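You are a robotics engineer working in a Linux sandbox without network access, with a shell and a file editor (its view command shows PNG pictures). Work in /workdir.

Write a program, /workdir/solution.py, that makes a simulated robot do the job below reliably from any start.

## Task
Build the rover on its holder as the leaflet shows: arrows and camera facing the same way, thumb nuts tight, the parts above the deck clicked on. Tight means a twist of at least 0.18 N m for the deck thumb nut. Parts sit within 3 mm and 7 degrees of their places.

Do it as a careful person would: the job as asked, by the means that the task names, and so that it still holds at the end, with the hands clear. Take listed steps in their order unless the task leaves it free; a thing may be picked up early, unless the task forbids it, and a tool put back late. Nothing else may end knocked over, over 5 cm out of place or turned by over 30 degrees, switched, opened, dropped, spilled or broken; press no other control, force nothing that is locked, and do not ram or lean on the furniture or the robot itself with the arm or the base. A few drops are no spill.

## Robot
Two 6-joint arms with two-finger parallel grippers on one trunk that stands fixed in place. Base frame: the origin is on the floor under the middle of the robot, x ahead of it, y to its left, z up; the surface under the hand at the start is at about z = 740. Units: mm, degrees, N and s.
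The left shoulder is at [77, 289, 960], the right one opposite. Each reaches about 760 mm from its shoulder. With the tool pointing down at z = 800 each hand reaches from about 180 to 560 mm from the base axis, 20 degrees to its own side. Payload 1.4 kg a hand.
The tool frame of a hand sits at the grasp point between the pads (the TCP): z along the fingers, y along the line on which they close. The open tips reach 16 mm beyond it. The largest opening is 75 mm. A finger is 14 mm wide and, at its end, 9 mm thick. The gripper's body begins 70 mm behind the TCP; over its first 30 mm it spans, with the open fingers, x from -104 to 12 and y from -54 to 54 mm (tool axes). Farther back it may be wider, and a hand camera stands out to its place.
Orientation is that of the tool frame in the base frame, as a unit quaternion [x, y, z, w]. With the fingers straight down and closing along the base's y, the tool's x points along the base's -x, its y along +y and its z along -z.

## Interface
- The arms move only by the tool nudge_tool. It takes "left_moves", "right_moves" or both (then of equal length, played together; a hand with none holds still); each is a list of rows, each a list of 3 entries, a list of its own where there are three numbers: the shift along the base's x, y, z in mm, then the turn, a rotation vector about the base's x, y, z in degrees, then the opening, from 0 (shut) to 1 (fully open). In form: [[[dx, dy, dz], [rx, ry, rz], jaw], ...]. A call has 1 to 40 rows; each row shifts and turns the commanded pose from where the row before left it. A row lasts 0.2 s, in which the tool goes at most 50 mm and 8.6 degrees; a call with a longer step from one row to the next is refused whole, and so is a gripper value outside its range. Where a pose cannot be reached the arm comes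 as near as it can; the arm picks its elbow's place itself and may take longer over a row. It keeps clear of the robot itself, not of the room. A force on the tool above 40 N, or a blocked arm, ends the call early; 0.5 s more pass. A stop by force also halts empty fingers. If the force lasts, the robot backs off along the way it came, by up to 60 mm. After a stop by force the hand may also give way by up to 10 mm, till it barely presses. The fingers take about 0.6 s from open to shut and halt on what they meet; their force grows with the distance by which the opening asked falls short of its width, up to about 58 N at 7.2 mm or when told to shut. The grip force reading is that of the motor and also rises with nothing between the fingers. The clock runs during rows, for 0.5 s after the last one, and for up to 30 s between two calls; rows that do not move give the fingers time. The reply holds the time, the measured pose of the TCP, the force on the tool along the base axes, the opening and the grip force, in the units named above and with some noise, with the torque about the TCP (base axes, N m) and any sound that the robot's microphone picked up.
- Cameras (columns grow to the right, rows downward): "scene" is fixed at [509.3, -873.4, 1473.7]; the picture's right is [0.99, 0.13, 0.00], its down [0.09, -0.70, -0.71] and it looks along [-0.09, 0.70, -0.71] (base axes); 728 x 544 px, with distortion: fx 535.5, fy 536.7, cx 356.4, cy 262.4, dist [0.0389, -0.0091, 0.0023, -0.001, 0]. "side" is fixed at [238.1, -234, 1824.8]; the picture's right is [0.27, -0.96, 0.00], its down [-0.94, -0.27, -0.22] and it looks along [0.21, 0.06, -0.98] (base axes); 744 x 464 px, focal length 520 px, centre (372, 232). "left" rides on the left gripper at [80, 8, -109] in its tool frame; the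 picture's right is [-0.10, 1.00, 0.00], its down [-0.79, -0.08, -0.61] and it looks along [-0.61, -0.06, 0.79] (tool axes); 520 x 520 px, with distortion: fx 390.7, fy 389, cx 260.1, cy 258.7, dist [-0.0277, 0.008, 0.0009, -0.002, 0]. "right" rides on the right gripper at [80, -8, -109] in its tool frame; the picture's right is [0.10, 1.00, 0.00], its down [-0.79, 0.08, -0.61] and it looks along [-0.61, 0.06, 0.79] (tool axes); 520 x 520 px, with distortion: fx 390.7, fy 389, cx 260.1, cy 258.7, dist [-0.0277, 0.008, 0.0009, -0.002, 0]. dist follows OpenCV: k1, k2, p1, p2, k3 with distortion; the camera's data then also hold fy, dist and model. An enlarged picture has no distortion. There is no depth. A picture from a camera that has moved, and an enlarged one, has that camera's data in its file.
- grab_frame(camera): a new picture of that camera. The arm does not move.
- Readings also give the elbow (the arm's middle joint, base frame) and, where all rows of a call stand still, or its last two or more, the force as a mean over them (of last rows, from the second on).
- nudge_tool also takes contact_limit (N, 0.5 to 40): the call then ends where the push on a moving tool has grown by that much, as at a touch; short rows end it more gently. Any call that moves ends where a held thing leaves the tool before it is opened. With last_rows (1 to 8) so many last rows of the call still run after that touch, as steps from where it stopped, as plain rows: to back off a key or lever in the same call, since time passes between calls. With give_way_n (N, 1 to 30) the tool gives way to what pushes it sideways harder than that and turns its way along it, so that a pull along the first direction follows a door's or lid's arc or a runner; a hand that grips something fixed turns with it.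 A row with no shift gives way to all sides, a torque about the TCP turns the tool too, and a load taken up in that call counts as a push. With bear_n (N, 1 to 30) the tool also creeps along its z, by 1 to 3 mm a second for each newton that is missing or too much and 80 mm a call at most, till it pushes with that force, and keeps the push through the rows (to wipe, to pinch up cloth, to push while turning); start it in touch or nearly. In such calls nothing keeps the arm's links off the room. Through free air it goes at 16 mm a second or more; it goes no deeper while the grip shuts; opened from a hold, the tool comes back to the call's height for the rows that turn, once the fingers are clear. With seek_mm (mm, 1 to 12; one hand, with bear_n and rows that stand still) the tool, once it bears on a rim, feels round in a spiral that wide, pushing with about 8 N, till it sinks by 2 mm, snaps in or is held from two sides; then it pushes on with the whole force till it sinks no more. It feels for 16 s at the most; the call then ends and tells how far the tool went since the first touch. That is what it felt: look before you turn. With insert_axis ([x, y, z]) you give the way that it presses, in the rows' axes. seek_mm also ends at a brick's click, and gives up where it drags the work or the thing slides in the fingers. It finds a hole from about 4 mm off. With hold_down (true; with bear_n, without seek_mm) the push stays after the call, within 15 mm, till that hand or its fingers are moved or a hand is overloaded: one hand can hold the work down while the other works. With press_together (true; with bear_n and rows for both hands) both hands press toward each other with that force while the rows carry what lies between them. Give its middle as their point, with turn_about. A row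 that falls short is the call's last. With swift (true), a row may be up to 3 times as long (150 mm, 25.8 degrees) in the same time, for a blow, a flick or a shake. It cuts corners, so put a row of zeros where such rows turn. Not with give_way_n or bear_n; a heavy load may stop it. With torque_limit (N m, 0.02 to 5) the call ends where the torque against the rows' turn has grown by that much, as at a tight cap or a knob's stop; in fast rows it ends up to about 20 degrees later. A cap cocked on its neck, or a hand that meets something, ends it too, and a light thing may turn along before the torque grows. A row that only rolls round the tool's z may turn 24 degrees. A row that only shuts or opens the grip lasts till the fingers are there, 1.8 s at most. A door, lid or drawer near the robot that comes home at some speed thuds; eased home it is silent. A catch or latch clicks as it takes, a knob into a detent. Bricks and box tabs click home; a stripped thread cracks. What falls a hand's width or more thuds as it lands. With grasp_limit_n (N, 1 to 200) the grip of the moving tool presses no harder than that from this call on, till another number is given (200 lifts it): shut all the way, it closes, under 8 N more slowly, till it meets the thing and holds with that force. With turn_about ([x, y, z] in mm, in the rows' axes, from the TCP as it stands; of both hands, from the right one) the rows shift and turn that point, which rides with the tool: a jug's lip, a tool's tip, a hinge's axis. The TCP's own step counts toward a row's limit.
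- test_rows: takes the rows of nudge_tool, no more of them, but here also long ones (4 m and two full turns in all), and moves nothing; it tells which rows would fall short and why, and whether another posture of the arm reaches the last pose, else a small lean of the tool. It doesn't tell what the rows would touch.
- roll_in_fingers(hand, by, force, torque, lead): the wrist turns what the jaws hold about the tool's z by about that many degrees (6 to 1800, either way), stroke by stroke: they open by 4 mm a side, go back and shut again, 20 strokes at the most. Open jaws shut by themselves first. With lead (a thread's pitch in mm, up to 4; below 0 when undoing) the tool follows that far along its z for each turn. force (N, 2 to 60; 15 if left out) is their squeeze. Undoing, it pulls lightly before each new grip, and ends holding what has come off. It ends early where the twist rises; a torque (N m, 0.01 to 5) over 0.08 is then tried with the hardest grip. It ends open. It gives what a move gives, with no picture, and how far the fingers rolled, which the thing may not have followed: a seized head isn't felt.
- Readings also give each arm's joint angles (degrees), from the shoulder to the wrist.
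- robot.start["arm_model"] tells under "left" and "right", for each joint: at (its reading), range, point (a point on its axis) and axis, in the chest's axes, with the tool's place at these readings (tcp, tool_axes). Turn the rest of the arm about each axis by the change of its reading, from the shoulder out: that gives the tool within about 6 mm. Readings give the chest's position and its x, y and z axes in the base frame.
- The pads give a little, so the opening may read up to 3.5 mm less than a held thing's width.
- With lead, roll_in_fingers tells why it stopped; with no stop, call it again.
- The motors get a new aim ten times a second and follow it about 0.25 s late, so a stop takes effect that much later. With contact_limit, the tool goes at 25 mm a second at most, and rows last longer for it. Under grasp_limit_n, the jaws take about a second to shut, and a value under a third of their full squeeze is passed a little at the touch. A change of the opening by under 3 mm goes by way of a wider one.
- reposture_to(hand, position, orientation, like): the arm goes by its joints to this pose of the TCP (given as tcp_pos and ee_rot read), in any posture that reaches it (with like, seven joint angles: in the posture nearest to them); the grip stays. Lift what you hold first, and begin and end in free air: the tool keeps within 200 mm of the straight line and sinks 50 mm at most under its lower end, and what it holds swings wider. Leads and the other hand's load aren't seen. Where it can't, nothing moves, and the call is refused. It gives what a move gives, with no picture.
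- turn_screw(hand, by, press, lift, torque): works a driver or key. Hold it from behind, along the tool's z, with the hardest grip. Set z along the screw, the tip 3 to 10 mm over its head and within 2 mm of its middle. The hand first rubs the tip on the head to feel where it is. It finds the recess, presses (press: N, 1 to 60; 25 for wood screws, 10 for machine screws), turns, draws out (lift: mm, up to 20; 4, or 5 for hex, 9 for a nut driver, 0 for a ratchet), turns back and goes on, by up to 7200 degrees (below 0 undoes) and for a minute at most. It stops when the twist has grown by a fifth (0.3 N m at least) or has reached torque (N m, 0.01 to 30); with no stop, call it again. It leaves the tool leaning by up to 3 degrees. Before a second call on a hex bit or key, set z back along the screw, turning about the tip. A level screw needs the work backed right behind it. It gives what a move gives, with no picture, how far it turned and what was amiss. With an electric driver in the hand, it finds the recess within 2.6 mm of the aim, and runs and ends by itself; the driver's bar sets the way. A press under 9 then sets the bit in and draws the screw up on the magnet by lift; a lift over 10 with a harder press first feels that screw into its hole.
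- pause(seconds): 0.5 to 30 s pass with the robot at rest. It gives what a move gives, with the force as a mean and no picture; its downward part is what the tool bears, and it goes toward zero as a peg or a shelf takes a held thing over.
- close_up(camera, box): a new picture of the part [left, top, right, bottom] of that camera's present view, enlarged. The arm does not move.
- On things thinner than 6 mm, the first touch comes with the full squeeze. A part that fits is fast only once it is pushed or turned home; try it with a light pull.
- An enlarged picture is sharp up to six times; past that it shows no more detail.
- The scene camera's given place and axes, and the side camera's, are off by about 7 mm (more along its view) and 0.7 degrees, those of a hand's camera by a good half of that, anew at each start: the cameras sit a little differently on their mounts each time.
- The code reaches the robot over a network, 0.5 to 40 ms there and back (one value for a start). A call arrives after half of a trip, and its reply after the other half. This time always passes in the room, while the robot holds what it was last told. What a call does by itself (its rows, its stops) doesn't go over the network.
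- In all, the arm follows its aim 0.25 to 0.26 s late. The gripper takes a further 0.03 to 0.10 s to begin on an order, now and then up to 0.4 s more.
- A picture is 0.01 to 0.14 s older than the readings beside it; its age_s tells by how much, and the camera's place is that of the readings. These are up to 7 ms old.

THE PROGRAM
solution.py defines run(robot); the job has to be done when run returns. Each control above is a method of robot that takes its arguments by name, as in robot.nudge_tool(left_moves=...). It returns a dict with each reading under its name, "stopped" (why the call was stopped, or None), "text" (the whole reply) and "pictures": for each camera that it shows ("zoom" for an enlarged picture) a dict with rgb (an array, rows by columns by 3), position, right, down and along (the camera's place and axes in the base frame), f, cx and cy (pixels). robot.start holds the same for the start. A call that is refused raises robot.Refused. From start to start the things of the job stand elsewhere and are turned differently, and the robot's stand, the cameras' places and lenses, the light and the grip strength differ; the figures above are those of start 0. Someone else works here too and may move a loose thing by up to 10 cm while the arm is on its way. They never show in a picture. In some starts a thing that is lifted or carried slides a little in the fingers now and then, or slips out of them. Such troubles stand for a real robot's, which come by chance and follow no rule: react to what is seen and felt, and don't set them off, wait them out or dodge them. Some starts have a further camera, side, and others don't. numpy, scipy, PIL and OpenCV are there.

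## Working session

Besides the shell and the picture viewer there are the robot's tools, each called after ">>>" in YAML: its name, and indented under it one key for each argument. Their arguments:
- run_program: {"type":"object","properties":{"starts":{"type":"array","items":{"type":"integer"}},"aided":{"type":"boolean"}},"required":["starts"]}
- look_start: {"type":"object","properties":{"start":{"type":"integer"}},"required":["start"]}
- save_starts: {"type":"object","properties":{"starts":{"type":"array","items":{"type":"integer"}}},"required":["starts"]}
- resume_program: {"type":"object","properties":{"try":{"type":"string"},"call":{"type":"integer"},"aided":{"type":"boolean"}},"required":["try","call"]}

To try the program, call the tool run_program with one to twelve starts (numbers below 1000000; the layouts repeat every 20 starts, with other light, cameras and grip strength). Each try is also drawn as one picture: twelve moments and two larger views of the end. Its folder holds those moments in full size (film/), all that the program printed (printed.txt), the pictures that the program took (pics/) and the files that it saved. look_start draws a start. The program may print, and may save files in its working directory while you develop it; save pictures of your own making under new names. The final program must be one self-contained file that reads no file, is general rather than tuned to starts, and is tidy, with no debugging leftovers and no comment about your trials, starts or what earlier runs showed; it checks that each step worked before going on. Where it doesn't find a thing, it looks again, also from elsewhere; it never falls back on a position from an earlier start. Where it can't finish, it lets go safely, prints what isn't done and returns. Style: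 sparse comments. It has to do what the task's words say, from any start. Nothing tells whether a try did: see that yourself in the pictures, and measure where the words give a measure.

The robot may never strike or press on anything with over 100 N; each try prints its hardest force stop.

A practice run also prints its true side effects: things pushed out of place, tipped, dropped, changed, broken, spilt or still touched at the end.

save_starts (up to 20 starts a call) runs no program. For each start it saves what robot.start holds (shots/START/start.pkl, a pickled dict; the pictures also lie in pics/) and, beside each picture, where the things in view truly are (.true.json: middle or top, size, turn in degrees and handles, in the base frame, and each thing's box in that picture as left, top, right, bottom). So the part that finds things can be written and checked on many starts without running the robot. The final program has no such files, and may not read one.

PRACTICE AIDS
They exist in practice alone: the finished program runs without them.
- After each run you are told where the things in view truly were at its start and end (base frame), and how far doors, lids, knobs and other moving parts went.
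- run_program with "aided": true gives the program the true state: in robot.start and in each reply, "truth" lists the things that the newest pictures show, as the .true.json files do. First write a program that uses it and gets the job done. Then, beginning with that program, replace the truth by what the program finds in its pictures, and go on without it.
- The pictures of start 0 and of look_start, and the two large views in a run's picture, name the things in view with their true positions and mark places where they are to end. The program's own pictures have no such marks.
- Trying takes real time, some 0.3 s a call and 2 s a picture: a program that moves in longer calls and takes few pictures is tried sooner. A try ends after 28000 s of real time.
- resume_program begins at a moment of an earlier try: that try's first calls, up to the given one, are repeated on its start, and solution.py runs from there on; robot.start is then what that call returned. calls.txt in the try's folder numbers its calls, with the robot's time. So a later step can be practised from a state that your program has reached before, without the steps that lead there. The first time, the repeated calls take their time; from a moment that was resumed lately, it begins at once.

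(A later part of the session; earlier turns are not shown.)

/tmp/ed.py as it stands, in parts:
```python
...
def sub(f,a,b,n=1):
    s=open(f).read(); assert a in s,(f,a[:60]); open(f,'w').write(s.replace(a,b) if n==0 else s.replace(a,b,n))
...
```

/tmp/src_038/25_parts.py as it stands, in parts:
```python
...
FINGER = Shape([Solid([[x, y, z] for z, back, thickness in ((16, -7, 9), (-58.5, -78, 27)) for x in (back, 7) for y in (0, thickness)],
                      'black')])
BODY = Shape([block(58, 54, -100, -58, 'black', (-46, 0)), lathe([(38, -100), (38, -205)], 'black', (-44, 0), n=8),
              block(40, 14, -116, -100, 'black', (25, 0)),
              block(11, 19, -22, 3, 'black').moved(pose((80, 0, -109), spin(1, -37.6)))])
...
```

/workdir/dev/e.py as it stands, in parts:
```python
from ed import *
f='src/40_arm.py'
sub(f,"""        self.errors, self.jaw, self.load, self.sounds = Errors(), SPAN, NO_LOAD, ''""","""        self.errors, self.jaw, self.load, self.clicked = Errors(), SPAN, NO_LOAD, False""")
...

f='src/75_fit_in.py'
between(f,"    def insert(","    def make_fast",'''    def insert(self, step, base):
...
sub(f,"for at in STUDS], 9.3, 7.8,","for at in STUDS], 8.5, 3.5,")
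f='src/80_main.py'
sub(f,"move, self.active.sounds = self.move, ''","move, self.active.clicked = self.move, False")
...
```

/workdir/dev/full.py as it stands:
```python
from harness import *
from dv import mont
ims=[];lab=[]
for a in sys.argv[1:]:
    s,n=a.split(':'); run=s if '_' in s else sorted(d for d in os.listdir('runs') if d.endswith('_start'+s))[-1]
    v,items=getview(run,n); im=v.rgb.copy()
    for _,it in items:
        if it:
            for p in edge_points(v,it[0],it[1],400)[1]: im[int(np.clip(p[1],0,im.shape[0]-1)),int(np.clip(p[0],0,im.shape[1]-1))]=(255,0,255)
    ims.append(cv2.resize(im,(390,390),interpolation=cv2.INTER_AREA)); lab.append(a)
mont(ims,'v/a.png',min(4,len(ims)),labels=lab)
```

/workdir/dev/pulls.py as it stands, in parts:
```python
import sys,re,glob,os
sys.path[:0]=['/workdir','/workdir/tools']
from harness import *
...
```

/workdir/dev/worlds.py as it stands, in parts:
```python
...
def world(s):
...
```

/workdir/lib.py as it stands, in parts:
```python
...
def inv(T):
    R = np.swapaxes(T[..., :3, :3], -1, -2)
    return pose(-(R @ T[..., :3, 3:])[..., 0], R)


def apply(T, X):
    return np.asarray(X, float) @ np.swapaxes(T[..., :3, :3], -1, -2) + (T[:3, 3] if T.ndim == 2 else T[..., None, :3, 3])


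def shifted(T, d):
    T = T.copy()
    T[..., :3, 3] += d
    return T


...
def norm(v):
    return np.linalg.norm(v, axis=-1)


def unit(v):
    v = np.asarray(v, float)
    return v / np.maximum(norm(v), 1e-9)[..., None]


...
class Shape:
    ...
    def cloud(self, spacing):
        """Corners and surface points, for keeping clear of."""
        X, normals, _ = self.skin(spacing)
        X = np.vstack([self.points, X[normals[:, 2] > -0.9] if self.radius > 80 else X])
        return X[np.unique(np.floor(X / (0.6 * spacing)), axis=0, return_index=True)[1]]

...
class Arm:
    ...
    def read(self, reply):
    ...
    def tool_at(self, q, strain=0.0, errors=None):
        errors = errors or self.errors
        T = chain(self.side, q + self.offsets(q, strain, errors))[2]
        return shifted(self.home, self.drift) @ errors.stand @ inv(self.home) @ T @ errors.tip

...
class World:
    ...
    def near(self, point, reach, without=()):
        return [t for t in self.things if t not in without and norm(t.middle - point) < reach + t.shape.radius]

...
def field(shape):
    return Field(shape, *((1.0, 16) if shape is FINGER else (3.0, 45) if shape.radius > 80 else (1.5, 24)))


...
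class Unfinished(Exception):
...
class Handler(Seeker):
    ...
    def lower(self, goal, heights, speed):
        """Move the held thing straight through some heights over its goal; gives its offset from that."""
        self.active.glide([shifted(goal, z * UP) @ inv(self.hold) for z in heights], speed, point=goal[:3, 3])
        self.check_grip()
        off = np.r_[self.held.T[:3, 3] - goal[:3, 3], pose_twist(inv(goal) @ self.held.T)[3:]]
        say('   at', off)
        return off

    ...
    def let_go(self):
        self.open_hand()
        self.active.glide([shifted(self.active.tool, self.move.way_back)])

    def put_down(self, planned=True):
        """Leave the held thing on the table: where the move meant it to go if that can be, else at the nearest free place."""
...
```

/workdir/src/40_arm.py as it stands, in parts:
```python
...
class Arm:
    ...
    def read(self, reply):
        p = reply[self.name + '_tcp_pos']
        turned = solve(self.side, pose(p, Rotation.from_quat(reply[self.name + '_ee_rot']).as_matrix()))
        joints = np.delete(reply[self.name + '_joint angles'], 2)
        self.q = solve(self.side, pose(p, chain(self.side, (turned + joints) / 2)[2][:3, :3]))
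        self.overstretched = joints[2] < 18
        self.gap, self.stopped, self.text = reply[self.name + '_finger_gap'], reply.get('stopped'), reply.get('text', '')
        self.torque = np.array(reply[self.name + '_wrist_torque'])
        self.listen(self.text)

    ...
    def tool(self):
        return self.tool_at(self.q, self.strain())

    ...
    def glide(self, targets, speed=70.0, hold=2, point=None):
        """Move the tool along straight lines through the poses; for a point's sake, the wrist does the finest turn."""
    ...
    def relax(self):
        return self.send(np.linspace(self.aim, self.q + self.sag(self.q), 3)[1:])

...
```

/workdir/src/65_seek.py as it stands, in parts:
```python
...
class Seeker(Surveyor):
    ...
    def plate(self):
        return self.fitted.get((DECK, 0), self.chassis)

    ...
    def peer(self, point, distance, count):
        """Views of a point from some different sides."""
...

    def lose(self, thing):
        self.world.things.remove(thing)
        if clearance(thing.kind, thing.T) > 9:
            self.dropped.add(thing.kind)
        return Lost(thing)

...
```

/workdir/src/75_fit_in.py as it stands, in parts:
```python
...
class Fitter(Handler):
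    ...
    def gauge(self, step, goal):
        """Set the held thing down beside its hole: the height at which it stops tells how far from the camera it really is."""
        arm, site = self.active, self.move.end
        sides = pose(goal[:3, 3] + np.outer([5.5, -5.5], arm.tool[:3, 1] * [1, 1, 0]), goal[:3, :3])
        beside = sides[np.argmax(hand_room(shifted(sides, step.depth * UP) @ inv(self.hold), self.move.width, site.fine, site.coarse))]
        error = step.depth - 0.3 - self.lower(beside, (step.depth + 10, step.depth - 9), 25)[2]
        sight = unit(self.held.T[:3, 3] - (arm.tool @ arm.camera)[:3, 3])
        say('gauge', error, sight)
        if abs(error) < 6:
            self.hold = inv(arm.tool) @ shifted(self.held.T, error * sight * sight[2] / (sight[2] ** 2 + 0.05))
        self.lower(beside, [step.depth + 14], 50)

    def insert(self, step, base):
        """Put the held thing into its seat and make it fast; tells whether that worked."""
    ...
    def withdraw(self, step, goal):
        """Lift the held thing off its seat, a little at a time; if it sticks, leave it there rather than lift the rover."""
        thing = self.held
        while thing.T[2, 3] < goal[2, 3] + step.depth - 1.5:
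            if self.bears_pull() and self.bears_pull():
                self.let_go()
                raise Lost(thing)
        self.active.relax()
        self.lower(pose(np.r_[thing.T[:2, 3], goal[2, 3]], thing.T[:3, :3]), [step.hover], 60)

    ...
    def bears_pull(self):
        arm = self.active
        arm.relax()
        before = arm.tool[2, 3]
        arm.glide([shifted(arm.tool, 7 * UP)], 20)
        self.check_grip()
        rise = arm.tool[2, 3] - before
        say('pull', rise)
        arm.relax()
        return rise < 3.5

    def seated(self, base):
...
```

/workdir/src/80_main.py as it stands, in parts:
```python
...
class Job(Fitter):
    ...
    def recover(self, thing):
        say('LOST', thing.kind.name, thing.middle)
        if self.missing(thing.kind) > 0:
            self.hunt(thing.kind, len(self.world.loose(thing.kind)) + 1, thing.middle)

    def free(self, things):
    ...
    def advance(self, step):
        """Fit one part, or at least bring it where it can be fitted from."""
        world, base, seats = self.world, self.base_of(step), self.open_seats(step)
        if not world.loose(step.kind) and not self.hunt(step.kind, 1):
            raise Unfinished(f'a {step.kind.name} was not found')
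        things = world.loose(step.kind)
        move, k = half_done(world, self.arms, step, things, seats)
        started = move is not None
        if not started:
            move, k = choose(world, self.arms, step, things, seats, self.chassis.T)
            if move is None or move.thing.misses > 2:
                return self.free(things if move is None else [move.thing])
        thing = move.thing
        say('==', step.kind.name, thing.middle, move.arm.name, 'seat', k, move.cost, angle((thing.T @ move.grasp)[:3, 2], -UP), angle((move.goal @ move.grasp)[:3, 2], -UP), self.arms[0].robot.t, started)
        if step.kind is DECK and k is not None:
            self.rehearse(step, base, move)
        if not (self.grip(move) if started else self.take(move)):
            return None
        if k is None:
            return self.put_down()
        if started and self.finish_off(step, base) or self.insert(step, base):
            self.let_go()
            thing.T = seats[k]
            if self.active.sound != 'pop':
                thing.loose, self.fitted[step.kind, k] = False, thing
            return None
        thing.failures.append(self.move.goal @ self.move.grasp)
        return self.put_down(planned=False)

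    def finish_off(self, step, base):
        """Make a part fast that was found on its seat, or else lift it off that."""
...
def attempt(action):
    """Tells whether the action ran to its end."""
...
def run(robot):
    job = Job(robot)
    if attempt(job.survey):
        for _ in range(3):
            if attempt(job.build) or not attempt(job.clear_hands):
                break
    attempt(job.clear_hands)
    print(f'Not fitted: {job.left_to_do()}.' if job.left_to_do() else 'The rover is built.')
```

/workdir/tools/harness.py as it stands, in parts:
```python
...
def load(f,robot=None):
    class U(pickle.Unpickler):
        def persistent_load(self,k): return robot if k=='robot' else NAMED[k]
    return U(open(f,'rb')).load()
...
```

```bash
cd /workdir; ls runs/039_start186 | grep ck | sort -V | head -20 | tr '\n' ' '; sed -n 60,78p src/25_parts.py; cat > dev/t3.py <<'E'
from harness import *
run='/workdir/runs/039_start186'
calls={c[0]:c for c in load(run+'/calls.pkl')}
for ck,n in ((106,105),(113,111),(106,103),(113,109)):
    job=load(f'{run}/ck{ck}.pkl'); arm=job.arms[1]; arm.read(calls[n][3]); T=arm.tool_at(arm.q); print(n,T[:3,3],arm.drift,arm.gap)
    for t in job.world.near(T[:3,3],170):
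        X=apply(t.T,t.shape.cloud(2)); L=apply(inv(T),X); b=field(BODY)(L[None])[0]; F=L.copy(); F[:,1]=abs(F[:,1])-arm.gap/2; f=field(FINGER)(F[None])[0]
        print('   ',t.kind.name,t.middle,'body',round(float(b.min()),1),L[b.argmin()],'finger',round(float(f.min()),1),L[f.argmin()])
E
./py dev/t3.py; ./py dev/full.py 186:102 186:104 186:110 186:112
```

```text
ck59.pkl ck61.pkl ck79.pkl ck98.pkl ck106.pkl ck113.pkl ck118.pkl ck128.pkl ck146.pkl ck163.pkl ck183.pkl ck197.pkl ck216.pkl ck236.pkl ck257.pkl ck273.pkl ck285.pkl ck306.pkl ck330.pkl ck460.pkl 

@functools.lru_cache(maxsize=None)
def hand_shape(gap):
    """What a hand's camera sees of that hand."""
    return Shape(finger(-1, gap) + finger(1, gap) + [block(58, max(54, gap / 2 + 27), -100, -55, 'black', (-46, 0), edges='none')])


FINGER = Shape([Solid([[x, y, z] for z, back, thickness in ((16, -7, 9), (-58.5, -78, 27)) for x in (back, 7) for y in (0, thickness)],
                      'black')])
BODY = Shape([block(58, 54, -100, -58, 'black', (-46, 0)), lathe([(38, -100), (38, -205)], 'black', (-44, 0), n=8),
              block(40, 14, -116, -100, 'black', (25, 0)),
              block(11, 19, -22, 3, 'black').moved(pose((80, 0, -109), spin(1, -37.6)))])


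class Kind:
    """A sort of thing: its shape, its ways down at rest (the easiest to right first), and turns that leave it same or alike."""

    def __init__(self, name, pieces, downs=(-UP,), period=360, alike=0, two_ended=False):
105 [ 622.29 -165.62  775.21] [0. 0. 0.] 37.6
    chassis [ 459.27 -170.82  794.15] body 10.8 [ 103.14  -18.85 -102.08] finger 15.0 [173.38 -16.39 -70.38]
    wheel drive [649.8  -35.96 762.67] body 42.0 [ 55.56  75.97 -16.36] finger 15.0 [ 55.56  75.97 -16.36]
    mast [ 693.34 -175.98  789.55] body 27.0 [-77.63  41.14 -29.97] finger 15.0 [-38.53  14.89  52.14]
    driver board [ 614.3  -169.83  752.22] body 42.0 [-8.87 10.38 39.45] finger 0.0 [  0.02 -19.02  14.72]
    wheel rest [603.86 103.29 750.45] body 42.0 [101.6  121.32  -5.97] finger 15.0 [101.6  121.32  -5.97]
111 [ 622.38 -161.39  779.43] [0. 0. 0.] 37.5
    chassis [ 459.27 -170.82  794.15] body 22.0 [107.05 -23.36 -89.57] finger 15.0 [176.9  -18.1  -53.82]
    wheel drive [649.8  -35.96 762.67] body 42.0 [54.91 73.01 -7.46] finger 15.0 [54.91 73.01 -7.46]
    mast [ 690.38 -177.64  789.52] body 27.0 [-76.18  30.78 -29.65] finger 14.9 [-66.27  32.57 -24.  ]
    driver board [ 616.64 -168.09  752.19] body 42.0 [-12.94   9.89  43.77] finger 1.0 [  7.16 -19.67  16.62]
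    wheel rest [603.86 103.29 750.45] body 42.0 [ 99.75 118.69   6.23] finger 15.0 [ 99.75 118.69   6.23]
103 [ 609.05 -165.18  782.98] [0. 0. 0.] 37.6
    chassis [ 459.27 -170.82  794.15] body 20.1 [ 97.56 -11.51 -83.54] finger 15.0 [170.14  -6.79 -50.31]
    wheel drive [649.8  -35.96 762.67] body 42.0 [47.92 84.74 -5.43] finger 15.0 [47.92 84.74 -5.43]
    mast [ 693.34 -175.98  789.55] body 33.0 [-83.69  46.39 -24.  ] finger 15.0 [-48.04  24.06  60.79]
    driver board [ 614.3  -169.83  752.22] body 42.0 [-17.72  19.78  49.7 ] finger 10.3 [ 8.12  9.85 20.58]
    wheel rest [603.86 103.29 750.45] body 42.0 [ 92.43 131.5    5.42] finger 15.0 [ 92.43 131.5    5.42]
109 [ 608.03 -165.62  775.29] [0. 0. 0.] 37.5
    chassis [ 459.27 -170.82  794.15] body 21.6 [100.95  -8.98 -85.66] finger 15.0 [169.72  -5.52 -47.79]
    wheel drive [649.8  -35.96 762.67] body 42.0 [ 44.95  85.8  -10.05] finger 15.0 [ 44.95  85.8  -10.05]
    mast [ 690.38 -177.64  789.52] body 21.0 [-87.05  39.33 -35.56] finger 15.0 [-52.66  21.95  50.27]
    driver board [ 616.64 -168.09  752.19] body 42.0 [-23.92  24.06  41.51] finger 5.0 [-1.52 13.6  15.9 ]
    wheel rest [603.86 103.29 750.45] body 42.0 [ 88.66 132.69   3.16] finger 15.0 [ 88.66 132.69   3.16]
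```

View /workdir/v/a.png

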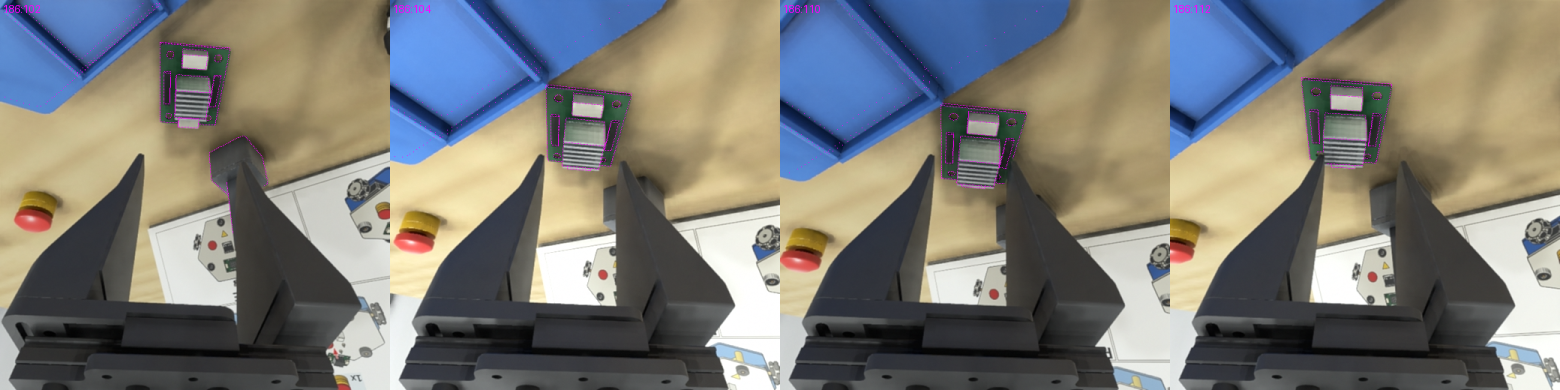

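```bash
cd /workdir; cat tools/aims.py; ./py tools/aims.py 039_start186 100 117 | cut -c1-200
```

```text
from harness import *
def replay(run):
    cmd={}; out=[]
    for n,k,kw,r in load(f'/workdir/runs/{run}/calls.pkl'):
        if k=='reposture_to': a=kw['hand']; cmd[a]=pose(kw['position'],Rotation.from_quat(kw['orientation']).as_matrix()); prev=cmd[a]; last=None
        elif k=='nudge_tool':
            a=[x for x in kw if 'moves' in x][0][:-6]; T=cmd[a]; Ts=[T]
            for s,t,j in kw[a+'_moves']: T=pose(T[:3,3]+s,Rotation.from_rotvec(np.array(t)*DEG).as_matrix()@T[:3,:3]); Ts.append(T)
            cmd[a]=T
        else: continue
        side=1 if a=='right' else -1
        p=r[a+'_tcp_pos']; q0=np.delete(r[a+'_joint angles'],2); q=solve(side,pose(p,chain(side,q0)[2][:3,:3]))
        out.append(dict(n=n,k=k,a=a,side=side,aim=solve(side,cmd[a]),q=q,F=np.array(r[a+'_contact_force']),gap=r[a+'_finger_gap'],p=np.array(p),r=r,kw=kw,aims=solve(side,np.array(Ts)) if k=='nudge_tool' else None))
    return out
if __name__=='__main__':
    for o in replay(sys.argv[1]):
        if int(sys.argv[2])<=o['n']<=int(sys.argv[3]):
            print(o['n'],o['a'][0],len(o['aims'])-1 if o['aims'] is not None else 'R',fmt(o['p']),'q',fmt(o['q']),'aim-q',fmt(o['aim']-o['q']),'F',fmt(o['F']),o['gap'])
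            if len(sys.argv)>4: print('     fr',fmt(friction(o['side'],o['q'])),'G',fmt(own_weight(o['side'],o['q'])))
100 r R [269.3 -447.1 977.9] q [-30.0 4.6 100.3 75.2 90.2 -29.9] aim-q [-0.3 -0.7 0.4 0.3 0.4 -0.6] F [1.2 0.1 -0.9] 44.6
101 r 19 [604.3 -170.9 831.2] q [12.9 65.7 37.4 59.7 100.2 52.0] aim-q [0.4 1.2 -0.3 0.1 0.8 0.4] F [-6.1 -0.9 -1.3] 47.4
103 r 9 [599.6 -168.9 786.6] q [15.1 64.8 49.5 48.2 106.8 52.9] aim-q [0.2 1.4 0.1 -1.0 0.7 -0.5] F [-2.6 -1.0 0.1] 37.6
105 r 8 [612.6 -169.6 780.0] q [15.0 64.5 52.4 41.8 107.8 52.9] aim-q [0.1 1.6 1.4 1.4 -0.1 -0.3] F [0.5 -0.7 4.5] 37.6
106 r 9 [620.4 -167.8 835.9] q [15.0 61.8 45.3 49.8 107.9 53.0] aim-q [-0.0 -1.5 1.0 -0.4 -0.2 -0.1] F [3.9 1.7 -0.3] 37.6
107 r 8 [603.5 -169.9 840.1] q [14.9 61.4 44.2 55.4 106.8 53.4] aim-q [0.0 0.1 0.0 -0.2 -0.5 0.4] F [-3.5 -1.5 -0.6] 47.5
109 r 10 [598.8 -169.5 778.4] q [14.3 68.1 44.5 51.8 104.1 52.5] aim-q [-0.1 0.8 -0.6 0.5 0.2 0.3] F [-2.2 -0.7 1.3] 37.5
111 r 10 [613.3 -165.5 783.7] q [14.4 68.0 43.9 48.8 104.3 52.5] aim-q [-0.0 1.9 1.9 0.2 -0.0 0.3] F [3.0 2.1 7.8] 37.5
113 r 9 [615.9 -165.0 823.1] q [14.4 66.9 37.3 56.1 104.3 52.5] aim-q [-0.0 1.5 -1.2 1.0 -0.0 -0.0] F [-6.1 -1.8 -0.5] 37.5
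114 r 19 [605.8 -180.2 834.0] q [11.2 62.3 43.8 53.2 76.9 -37.7] aim-q [-0.4 -1.6 0.1 -0.3 -0.6 -0.7] F [4.8 0.3 -0.7] 46.4
116 r 9 [602.0 -177.8 788.1] q [11.6 63.7 51.4 44.5 77.3 -37.1] aim-q [0.1 1.5 -0.5 0.1 0.4 -0.7] F [-2.5 -1.0 1.0] 36.3
```

```bash
cd /workdir; cp -r src /tmp/src_039; cat > /tmp/e1.py <<'E'
import sys; sys.path.insert(0,'/workdir/tools')
from ed import *
sub('src/40_arm.py',"""        self.torque = np.array(reply[self.name + '_wrist_torque'])
""","""        self.force, self.torque = np.array([reply[self.name + '_contact_force'], reply[self.name + '_wrist_torque']])
""")
f='src/75_fit_in.py'
sub(f,"""        rise = arm.tool[2, 3] - before
        say('pull', rise)
        arm.relax()
        return rise < 3.5
""","""        fast = arm.tool[2, 3] - before < 4.3 or arm.force[2] < -5
        say('pull', arm.tool[2, 3] - before, arm.force[2])
        arm.relax()
        return fast
""")
sub(f,"""        while thing.T[2, 3] < goal[2, 3] + step.depth - 1.5:
            if self.bears_pull() and self.bears_pull():
                self.let_go()
""","""        while thing.T[2, 3] < goal[2, 3] + step.depth + 3:
            start = self.active.tool
            if self.bears_pull() and self.bears_pull():
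                self.active.glide([start], 20)
                self.let_go()
""")
sub(f,"""        error = step.depth - 0.3 - self.lower(beside, (step.depth + 10, step.depth - 9), 25)[2]
        sight = unit(self.held.T[:3, 3] - (arm.tool @ arm.camera)[:3, 3])
        say('gauge', error, sight)
        if abs(error) < 6:
            self.hold = inv(arm.tool) @ shifted(self.held.T, error * sight * sight[2] / (sight[2] ** 2 + 0.05))
""","""        for heights in ([10, -9], [-17])[:1 + (step.depth > 20)]:
            error = step.depth - 0.3 - self.lower(beside, np.add(step.depth, heights), 25)[2]
            sight = unit(self.held.T[:3, 3] - (arm.tool @ arm.camera)[:3, 3])
            say('gauge', error, sight)
            if error < -heights[-1] - 3.3:
                self.hold = inv(arm.tool) @ shifted(self.held.T, (error > -6) * error * sight * sight[2] / (sight[2] ** 2 + 0.05))
                break
""")
f='src/65_seek.py'
sub(f,"""    def lose(self, thing):
""","""    def check_rover(self):
        if all(self.sight(view, self.plate, self.plate.T) is None for view in self.peer(self.plate.middle, 300, 4)):
            raise Unfinished('the rover is no longer on its holder')

    def lose(self, thing):
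""")
f='src/80_main.py'
sub(f,"""        say('LOST', thing.kind.name, thing.middle)
""","""        say('LOST', thing.kind.name, thing.middle)
        if norm((thing.middle - self.plate.middle)[:2]) < 230:
            self.check_rover()
""")
sub(f,"""        thing.failures.append(self.move.goal @ self.move.grasp)
        return self.put_down(planned=False)
""","""        thing.failures.append(self.move.goal @ self.move.grasp)
        self.put_down(planned=False)
        return self.check_rover()
""")
sub(f,"if attempt(job.build) or not attempt(job.clear_hands):","if attempt(job.build) or not attempt(job.clear_hands) or not attempt(job.check_rover):")
E
python3 /tmp/e1.py; cat src/20_shape.py src/25_parts.py
```

```text
# ---------------------------------------------------------------- shapes

COLOURS = ['wood', 'black', 'grey', 'white', 'steel', 'green', 'blue', 'red', 'yellow', 'beech', 'any']


class Solid:
    """A convex piece of one colour. Its edges are 'all' used, only the 'outline', that of its 'walls', or 'none'."""

    def __init__(self, points, colour, edges='all'):
        hull = ConvexHull(np.asarray(points, float))
        self.points, self.colour, self.kind = hull.points[hull.vertices], colour, edges
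        self.planes = np.unique(hull.equations.round(5), axis=0)
        self.faces = np.concatenate([hull.points[hull.simplices], hull.equations[:, None, :3]], 1)
        face, side = np.nonzero(hull.neighbors > np.arange(len(hull.simplices))[:, None])
        a, b = hull.equations[face, :3], hull.equations[hull.neighbors[face, side], :3]
        ends = [hull.points[hull.simplices[face, (side + k) % 3]] for k in (1, 2)]
        bend = angle(a, b)
        level = np.maximum(np.abs(a[:, 2]), np.abs(b[:, 2])) > 0.9999
        keep = (bend > 0.3) & (edges != 'none') & ~(level & (edges == 'walls'))
        self.edges = np.stack(ends + [a, b], 1)[keep]
        self.sharp = (bend[keep] > 40) & (edges == 'all')

    def moved(self, T):
        return Solid(apply(T, self.points), self.colour, self.kind)


class Mark:
    """A closed line on a flat face: the rim of a hole or of a printed patch."""

    def __init__(self, points, colour, normal=UP):
        self.points, self.colour, self.normal = np.asarray(points, float), colour, np.asarray(normal, float)
        n = np.tile(self.normal, (len(self.points), 1))
        self.edges = np.stack([self.points, np.roll(self.points, -1, 0), n, n], 1)
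        self.sharp = np.ones(len(n), bool)

    def moved(self, T):
        return Mark(apply(T, self.points), self.colour, T[:3, :3] @ self.normal)


def ring(r, z, at=(0, 0), n=32):
    a = np.arange(n) * 2 * np.pi / n
    r = r / np.sqrt(np.cos(np.pi / n))
    return np.c_[at[0] + r * np.cos(a), at[1] + r * np.sin(a), np.full(n, float(z))]


def square(hx, hy, z, at=(0, 0)):
    return np.array([[at[0] + i * hx, at[1] + j * hy, z] for i, j in ((1, 1), (-1, 1), (-1, -1), (1, -1))], float)


def lathe(profile, colour, at=(0, 0), edges='all', n=32):
    return Solid(np.vstack([ring(r, z, at, n) for r, z in profile]), colour, edges)


def block(hx, hy, z0, z1, colour, at=(0, 0), round_=0.0, edges='all'):
    corners = np.vstack([square(hx - round_, hy - round_, z, at) for z in (z0 + round_, z1 - round_)])
    if round_:
        signs = np.sign(corners - corners.mean(0))
        steps = unit([s for s in itertools.product((0, 1), repeat=3) if any(s)])
        corners = (corners[:, None] + 1.04 * round_ * signs[:, None] * steps).reshape(-1, 3)
        corners = np.clip(corners, [at[0] - hx, at[1] - hy, z0], [at[0] + hx, at[1] + hy, z1])
    return Solid(corners, colour, 'outline' if round_ and edges == 'all' else edges)


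class Shape:
    """Solids and marks that move as one body."""

    def __init__(self, pieces):
        self.pieces = pieces
        self.solids = [p for p in pieces if isinstance(p, Solid)]
        self.edges = np.concatenate([p.edges for p in pieces])
        self.sharp = np.concatenate([p.sharp for p in pieces])
        owner = np.concatenate([np.full(len(p.edges), i) for i, p in enumerate(pieces)])
        self.middles = np.array([p.points.mean(0) for p in pieces])[owner]
        self.colours = np.array([COLOURS.index(p.colour) for p in pieces])[owner]
        self.points = np.vstack([s.points for s in self.solids])
        self.centre = (self.points.min(0) + self.points.max(0)) / 2
        self.radius = norm(self.points - self.centre).max()
        self.balls = np.array([[*s.points.mean(0), norm(s.points - s.points.mean(0)).max()] for s in self.solids])

    @functools.lru_cache(maxsize=None)
    def skin(self, spacing):
        """Points spread over the surface, with their normals and colours."""
        faces = np.concatenate([s.faces for s in self.solids])
        colours = np.concatenate([np.full(len(s.faces), COLOURS.index(s.colour)) for s in self.solids])
        sides = faces[:, 1:3] - faces[:, :1]
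        area = np.cumsum(norm(np.cross(sides[:, 0], sides[:, 1]))) / 2
        k = np.searchsorted(area, np.arange(0, area[-1], spacing ** 2))
        u = np.arange(len(k))[:, None] * [0.7548777, 0.5698403] % 1
        u = np.where(u.sum(1, keepdims=True) > 1, 1 - u, u)
        X, normals, colours = faces[k, 0] + np.einsum('ij,ijk->ik', u, sides[k]), faces[k, 3], colours[k]
        for mark in self.pieces:
            if isinstance(mark, Mark):
                sense = np.cross(mark.edges[:, 1] - mark.points, X[:, None] - mark.points) @ mark.normal
                on = (np.abs((X - mark.points[0]) @ mark.normal) < 0.2) & (np.abs(np.sign(sense).sum(1)) == len(mark.points))
                colours[on] = COLOURS.index(mark.colour)
        bare = self.gap(X + 0.3 * normals) > 0
        return X[bare], normals[bare], colours[bare]

    @functools.lru_cache(maxsize=None)
    def cloud(self, spacing):
        """Corners and surface points, for keeping clear of."""
        X, normals, _ = self.skin(spacing)
        X = np.vstack([self.points, X[normals[:, 2] > -0.9] if self.radius > 80 else X])
        return X[np.unique(np.floor(X / (0.6 * spacing)), axis=0, return_index=True)[1]]

    def hides(self, eye, X, grow=-0.15):
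        """Which of the points X lie behind or inside the body, seen from eye."""
        rays, to = X - eye, self.balls[:, :3] - eye
        near = np.sum(to * to, 1)[:, None] - (to @ unit(rays).T) ** 2 < (self.balls[:, 3:] + max(grow, 0)) ** 2
        out = np.zeros(len(X), bool)
        for k in np.nonzero(near.any(1))[0]:
            planes, which = self.solids[k].planes, np.nonzero(near[k] & ~out)[0]
            room = grow - planes[:, :3] @ eye - planes[:, 3]
            rate = (planes[:, :3] / (room[:, None] + 1e-9)) @ rays[which].T
            enter = rate[room < 0].min(0, initial=np.inf)
            out[which] = (enter > 1) & (enter > rate[room >= 0].max(0, initial=0))
        return out

    def gap(self, X):
        """Roughly how far the points X are from the body; below zero inside it."""
        return np.min([(X @ s.planes[:, :3].T + s.planes[:, 3]).max(-1) for s in self.solids], 0)


class Field:
    """The distance to a shape, looked up on a grid; it levels off at the margin."""

    def __init__(self, shape, cell, margin):
        self.low, self.cell = shape.points.min(0) - margin, cell
        axes = [np.arange(low, high + margin, cell) for low, high in zip(self.low, shape.points.max(0))]
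        outside = np.array([shape.gap(layer) > cell / 4 for layer in np.stack(np.meshgrid(*axes, indexing='ij'), -1)])
        self.values = np.minimum(cell * distance_transform_edt(outside), margin - cell).astype(np.float32)

    def __call__(self, X):
        index = (X * np.float32(1 / self.cell) + np.float32(0.5 - self.low / self.cell)).astype(np.int32)
        return self.values.take(np.ravel_multi_index(np.moveaxis(index, -1, 0), self.values.shape, mode='clip'))


# ---------------------------------------------------------------- the kit

X_AXIS, Y_AXIS = np.eye(3)[:2]
Z_TO_Y = pose(R=spin(0, -90))
PLATE = 4.0
CHASSIS_TOP = TABLE + 30
STUDS = [spin(2, way)[:, 0] * 87 for way in (270, 30, 150)]
STUD_TOP = 53.3
DECK_TOP = 44.0
MAST_PEG, BUTTON_PEG = (0, -4), (49.7, -22.3)
PINS = [(i * 22, 52 + j * 14) for i in (-1, 1) for j in (-1, 1)]


def plate(colour, arrow, thickness):
    """The six-sided plate of chassis and deck, its top at z = 0, its arrow pointing along -y."""
    rim = []
    for k in range(6):
        sides = spin(2, [90 + 60 * k, 150 + 60 * k])[:, :2, 0]
        corner = np.linalg.solve(sides, np.roll([95, 103], k) - 6.2)
        rim += list(corner + 6.2 * spin(2, np.linspace(90, 150, 4) + 60 * k)[:, :2, 0])
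    return [Solid([[x, y, z] for x, y in rim for z in (0, -thickness)], colour),
            Mark([[-11, -arrow, 0.1], [11, -arrow, 0.1], [0, -arrow - 20, 0.1]], 'yellow')]


def pocket(T, hx, hy, height):
    walls = []
    for k, (a, b) in enumerate([(hx, hy), (hy, hx)] * 2):
        section = ((b, 0), (b + 2.65, 0), (b + 2.65, height), (b + 1.4, height), (b, height - 2.1))
        wall = Solid([[x, y, z] for x in (-a - 2.65, a + 2.65) for y, z in section], 'blue')
        walls.append(wall.moved(T @ flat(0, 0, 0, 90 * k)))
    return walls


def peg(half, z0, z1, colour, at=(0, 0)):
    return Solid(np.vstack([square(half, half, z0, at), square(half, half, z1 - 2.4, at),
                            square(half - 1.2, half - 1.2, z1, at)]), colour)


def drive_pieces():
    def axle(y):
        return pose((-11, y, 12.45)) @ Z_TO_Y

    roller = lathe([(2.9, -8.5), (4.5, -3), (4.5, 3), (2.9, 8.5)], 'black', edges='outline', n=10)
    roller = roller.moved(pose((23.15, 0, 0), spin(0, 90)))
    spoke = block(4.7, 2.7, -2.9, 2.9, 'white', (20.7, 0), edges='outline')
    pieces = [block(22.4, 17.4, 0, 24.7, 'black', round_=1.5),
              lathe([(3.7, 17.4), (3.7, 27.8)], 'yellow', edges='walls', n=12).moved(axle(0)),
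              lathe([(18.45, 27.8), (18.45, 46.9)], 'white', n=24).moved(axle(0))]
    for k in range(12):
        row = axle(32.9 if k % 2 else 42.9) @ flat(0, 0, 0, 30 * k)
        pieces += [roller.moved(row), spoke.moved(row @ flat(0, 0, 0, 30))]
    return pieces


def finger(side, gap):
    levels = ((15.4, -7.3, 2.75, 0.2, 2.5), (-11.2, -28.4, 7.6, 0.7, 4), (-58.5, -78, 27.1, 5.3, 10))
    cuts = [[[x, side * (gap / 2 + y), z] for x, y in ((6.8, 0), (6.8, front), (back, inner), (back, outer))]
            for z, back, front, inner, outer in levels]
    return [Solid(cuts[k] + cuts[k + 1], 'black', 'walls') for k in (0, 1)]


@functools.lru_cache(maxsize=None)
def hand_shape(gap):
    """What a hand's camera sees of that hand."""
    return Shape(finger(-1, gap) + finger(1, gap) + [block(58, max(54, gap / 2 + 27), -100, -55, 'black', (-46, 0), edges='none')])


FINGER = Shape([Solid([[x, y, z] for z, back, thickness in ((16, -7, 9), (-58.5, -78, 27)) for x in (back, 7) for y in (0, thickness)],
                      'black')])
BODY = Shape([block(58, 54, -100, -58, 'black', (-46, 0)), lathe([(38, -100), (38, -205)], 'black', (-44, 0), n=8),
              block(40, 14, -116, -100, 'black', (25, 0)),
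              block(11, 19, -22, 3, 'black').moved(pose((80, 0, -109), spin(1, -37.6)))])


class Kind:
    """A sort of thing: its shape, its ways down at rest (the easiest to right first), and turns that leave it same or alike."""

    def __init__(self, name, pieces, downs=(-UP,), period=360, alike=0, two_ended=False):
        self.name, self.shape, self.period, self.alike = name, Shape(pieces), period, alike
        self.colour = pieces[0].colour
        self.downs = unit(downs)
        self.twins = pose(R=spin(2, np.arange(0, 360, period or 15)))
        if two_ended:
            self.twins = np.vstack([self.twins, self.twins @ pose(2 * self.shape.centre, spin(0, 180))])

    def posture(self, T):
        """The number of the way down that is nearest to a pose."""
        return int(np.argmax(((T @ self.twins)[:, 2, :3] @ -self.downs.T).max(0)))

    def resting(self, down, x=0.0, y=0.0, yaw=0.0):
        """Its pose with its middle over a place on the table."""
        lean = np.cross(down, -UP)
        axis = unit(lean) if norm(lean) > 1e-6 else X_AXIS
        R = spin(2, yaw) @ Rotation.from_rotvec(axis * angle(down, -UP) * DEG).as_matrix()
        middle = R @ self.shape.centre
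        return pose((x - middle[0], y - middle[1], TABLE - (self.shape.points @ R[2]).min()), R)


CHASSIS = Kind('chassis', plate('blue', 48, 5) + pocket(flat(0, -3.9, 0), 34, 17, 8) +
               [wall for k in range(3) for wall in pocket(flat(0, 0, 0, 120 * k) @ flat(0, 72.2, 0), 23.2, 18.3, 7.6)] +
               [lathe([(3, 0), (3, STUD_TOP - 3), (2.2, STUD_TOP)], 'steel', at[:2], n=16) for at in STUDS] +
               [Mark(ring(3.5, 0, (x, 30)), 'any') for x in (-52.5, 52.5)], alike=60)
DECK = Kind('deck', plate('white', 40, PLATE) + [Mark(ring(3.5, 0, at[:2]), 'any') for at in STUDS] +
            [peg(8, 0, 23, 'white', MAST_PEG), peg(4.5, 0, 10, 'white', BUTTON_PEG)] +
            [lathe([(3.55, 0), (3.55, 4)], 'yellow', at, n=16) for at in PINS] +
            [lathe([(1.6, 4), (1.6, 9.5), (0.9, 11)], 'yellow', at, n=12) for at in PINS], alike=60)
BATTERY = Kind('battery', [block(33, 16, 0, 24, 'green', round_=2.4), Mark(square(25.3, 11.2, 24.05), 'white')],
               (-UP, Y_AXIS, X_AXIS, UP), 180)
DRIVE = Kind('wheel drive', drive_pieces(),
             ((0, -0.33, -0.94), -Y_AXIS, (0.99, 0.1, 0), (-0.94, -0.33, 0), (0, -0.33, 0.94), Y_AXIS))
SPACER = Kind('spacer', [lathe([(8, 0), (8, 40)], 'yellow'), Mark(ring(3.55, 40), 'any'), Mark(ring(3.55, 0), 'any', -UP)],
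              (-UP, X_AXIS), 0, two_ended=True)
NUT = Kind('thumb nut', [lathe([(13.6, 3.1), (13.6, 13.65), (12.85, 14.4)], 'black', edges='outline'),
                         lathe([(8, 0), (8, 3.1)], 'black', edges='none', n=12),
                         Mark(ring(4.75, 14.45), 'yellow'), Mark(ring(3.05, 14.45), 'any')], (-UP, X_AXIS, UP), 0)
BUTTON = Kind('stop button', [lathe([(14.6, 0), (14.6, 15.9)], 'yellow'),
                              lathe([(15.3, 20.3), (15.3, 26.1), (12.9, 28.3), (6.1, 30.1), (1, 30.5)], 'red', edges='outline')],
              (-UP, X_AXIS, UP), 0)
BOARD = Kind('driver board', [block(28, 20, 0, 1.4, 'green'), block(9.7, 10, 1.4, 17.9, 'steel')] +
             [block(4, 7, 1.4, 7.7, 'white', (x, 0)) for x in (-22.1, 22.1)] +
             [block(11.3, 2, 1.4, 2.7, 'black', (0, y)) for y in (-15.5, 15.5)] +
             [Mark(ring(2.07, 1.4, (x, y - 52), 16), 'any') for x, y in PINS],
             (-UP, (0, 0.86, 0.52), UP), 180)
MAST = Kind('mast', [block(17, 17, 0, 30, 'grey', round_=2.9), block(8, 8, 28, 86.2, 'grey', round_=1.3),
                     peg(4.5, 86.2, 95.2, 'grey')], (-UP, X_AXIS, (0.98, 0, 0.19)), 90)
CAMERA = Kind('camera', [block(12.6, 12.6, 0, 16.8, 'black', round_=2), block(17, 8, 16.8, 46, 'black', (0, 2.4), 2),
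                         lathe([(7, -13.5), (7, -5.6)], 'black', n=20).moved(pose((0, 0, 31.6)) @ Z_TO_Y)],
              (-UP, X_AXIS, -X_AXIS, -Y_AXIS, (0, 1, 0.07), UP), alike=180)
REST = Kind('wheel rest', [block(115, 20, 0, 20, 'wood')], period=180)
KIT = {BATTERY: 1, DRIVE: 3, SPACER: 3, NUT: 3, BUTTON: 1, BOARD: 1, MAST: 1, CAMERA: 1}
WEIGHTS = {BATTERY: 1.0, DRIVE: 0.9, DECK: 1.2, MAST: 0.4, CAMERA: 0.3}

# Where each part can be pinched: the point, the axis along which the fingers close, the width, and a cost.
PINCHES = {
    BATTERY: [((0, 0, 18), Y_AXIS, 32, 0), ((0, 0, 12), Y_AXIS, 32, 0.1), ((0, 0, 18), X_AXIS, 66, 1.5),
              ((0, 0, 12), UP, 24, 0.2)],
    DRIVE: [((0, 7, 17.5), X_AXIS, 44.8, 0), ((0, -3, 17.5), X_AXIS, 44.8, 0.3), ((-11, 14.8, 17.5), Y_AXIS, 64.5, 0.7),
            ((-11, 37.9, 14), X_AXIS, 55, 1.0), ((4, 5, 12.35), UP, 24.7, 0.2)],
    SPACER: [((0, 0, 29), Y_AXIS, 16, 0), ((0, 0, 20), Y_AXIS, 16, 0.15), ((0, 0, 35), Y_AXIS, 16, 0.5)],
    DECK: [((*MAST_PEG, 11.5), X_AXIS, 16, 0), ((*MAST_PEG, 11.5), Y_AXIS, 16, 0)],
    NUT: [((0, 0, 10.5), Y_AXIS, 27.5, 0), ((0, 0, 4.5), Y_AXIS, 27.5, 0.6)],
    BUTTON: [((0, 0, 11), Y_AXIS, 29.6, 0), ((0, 0, 16), Y_AXIS, 29.6, 0.4), ((0, 0, 25), Y_AXIS, 30, 1.2)],
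    BOARD: [((0, 0, 12.5), Y_AXIS, 20, 0), ((0, 0, 15), Y_AXIS, 20, 0.3), ((0, 0, 14), X_AXIS, 19.4, 0.4)],
    MAST: [((0, 0, 66), Y_AXIS, 16, 0), ((0, 0, 50), Y_AXIS, 16, 0.1), ((0, 0, 20), Y_AXIS, 34, 0.3)],
    CAMERA: [((0, 2.4, 30), X_AXIS, 34, 0), ((0, -1.5, 31.6), Y_AXIS, 23.9, 0.5)],
}
```

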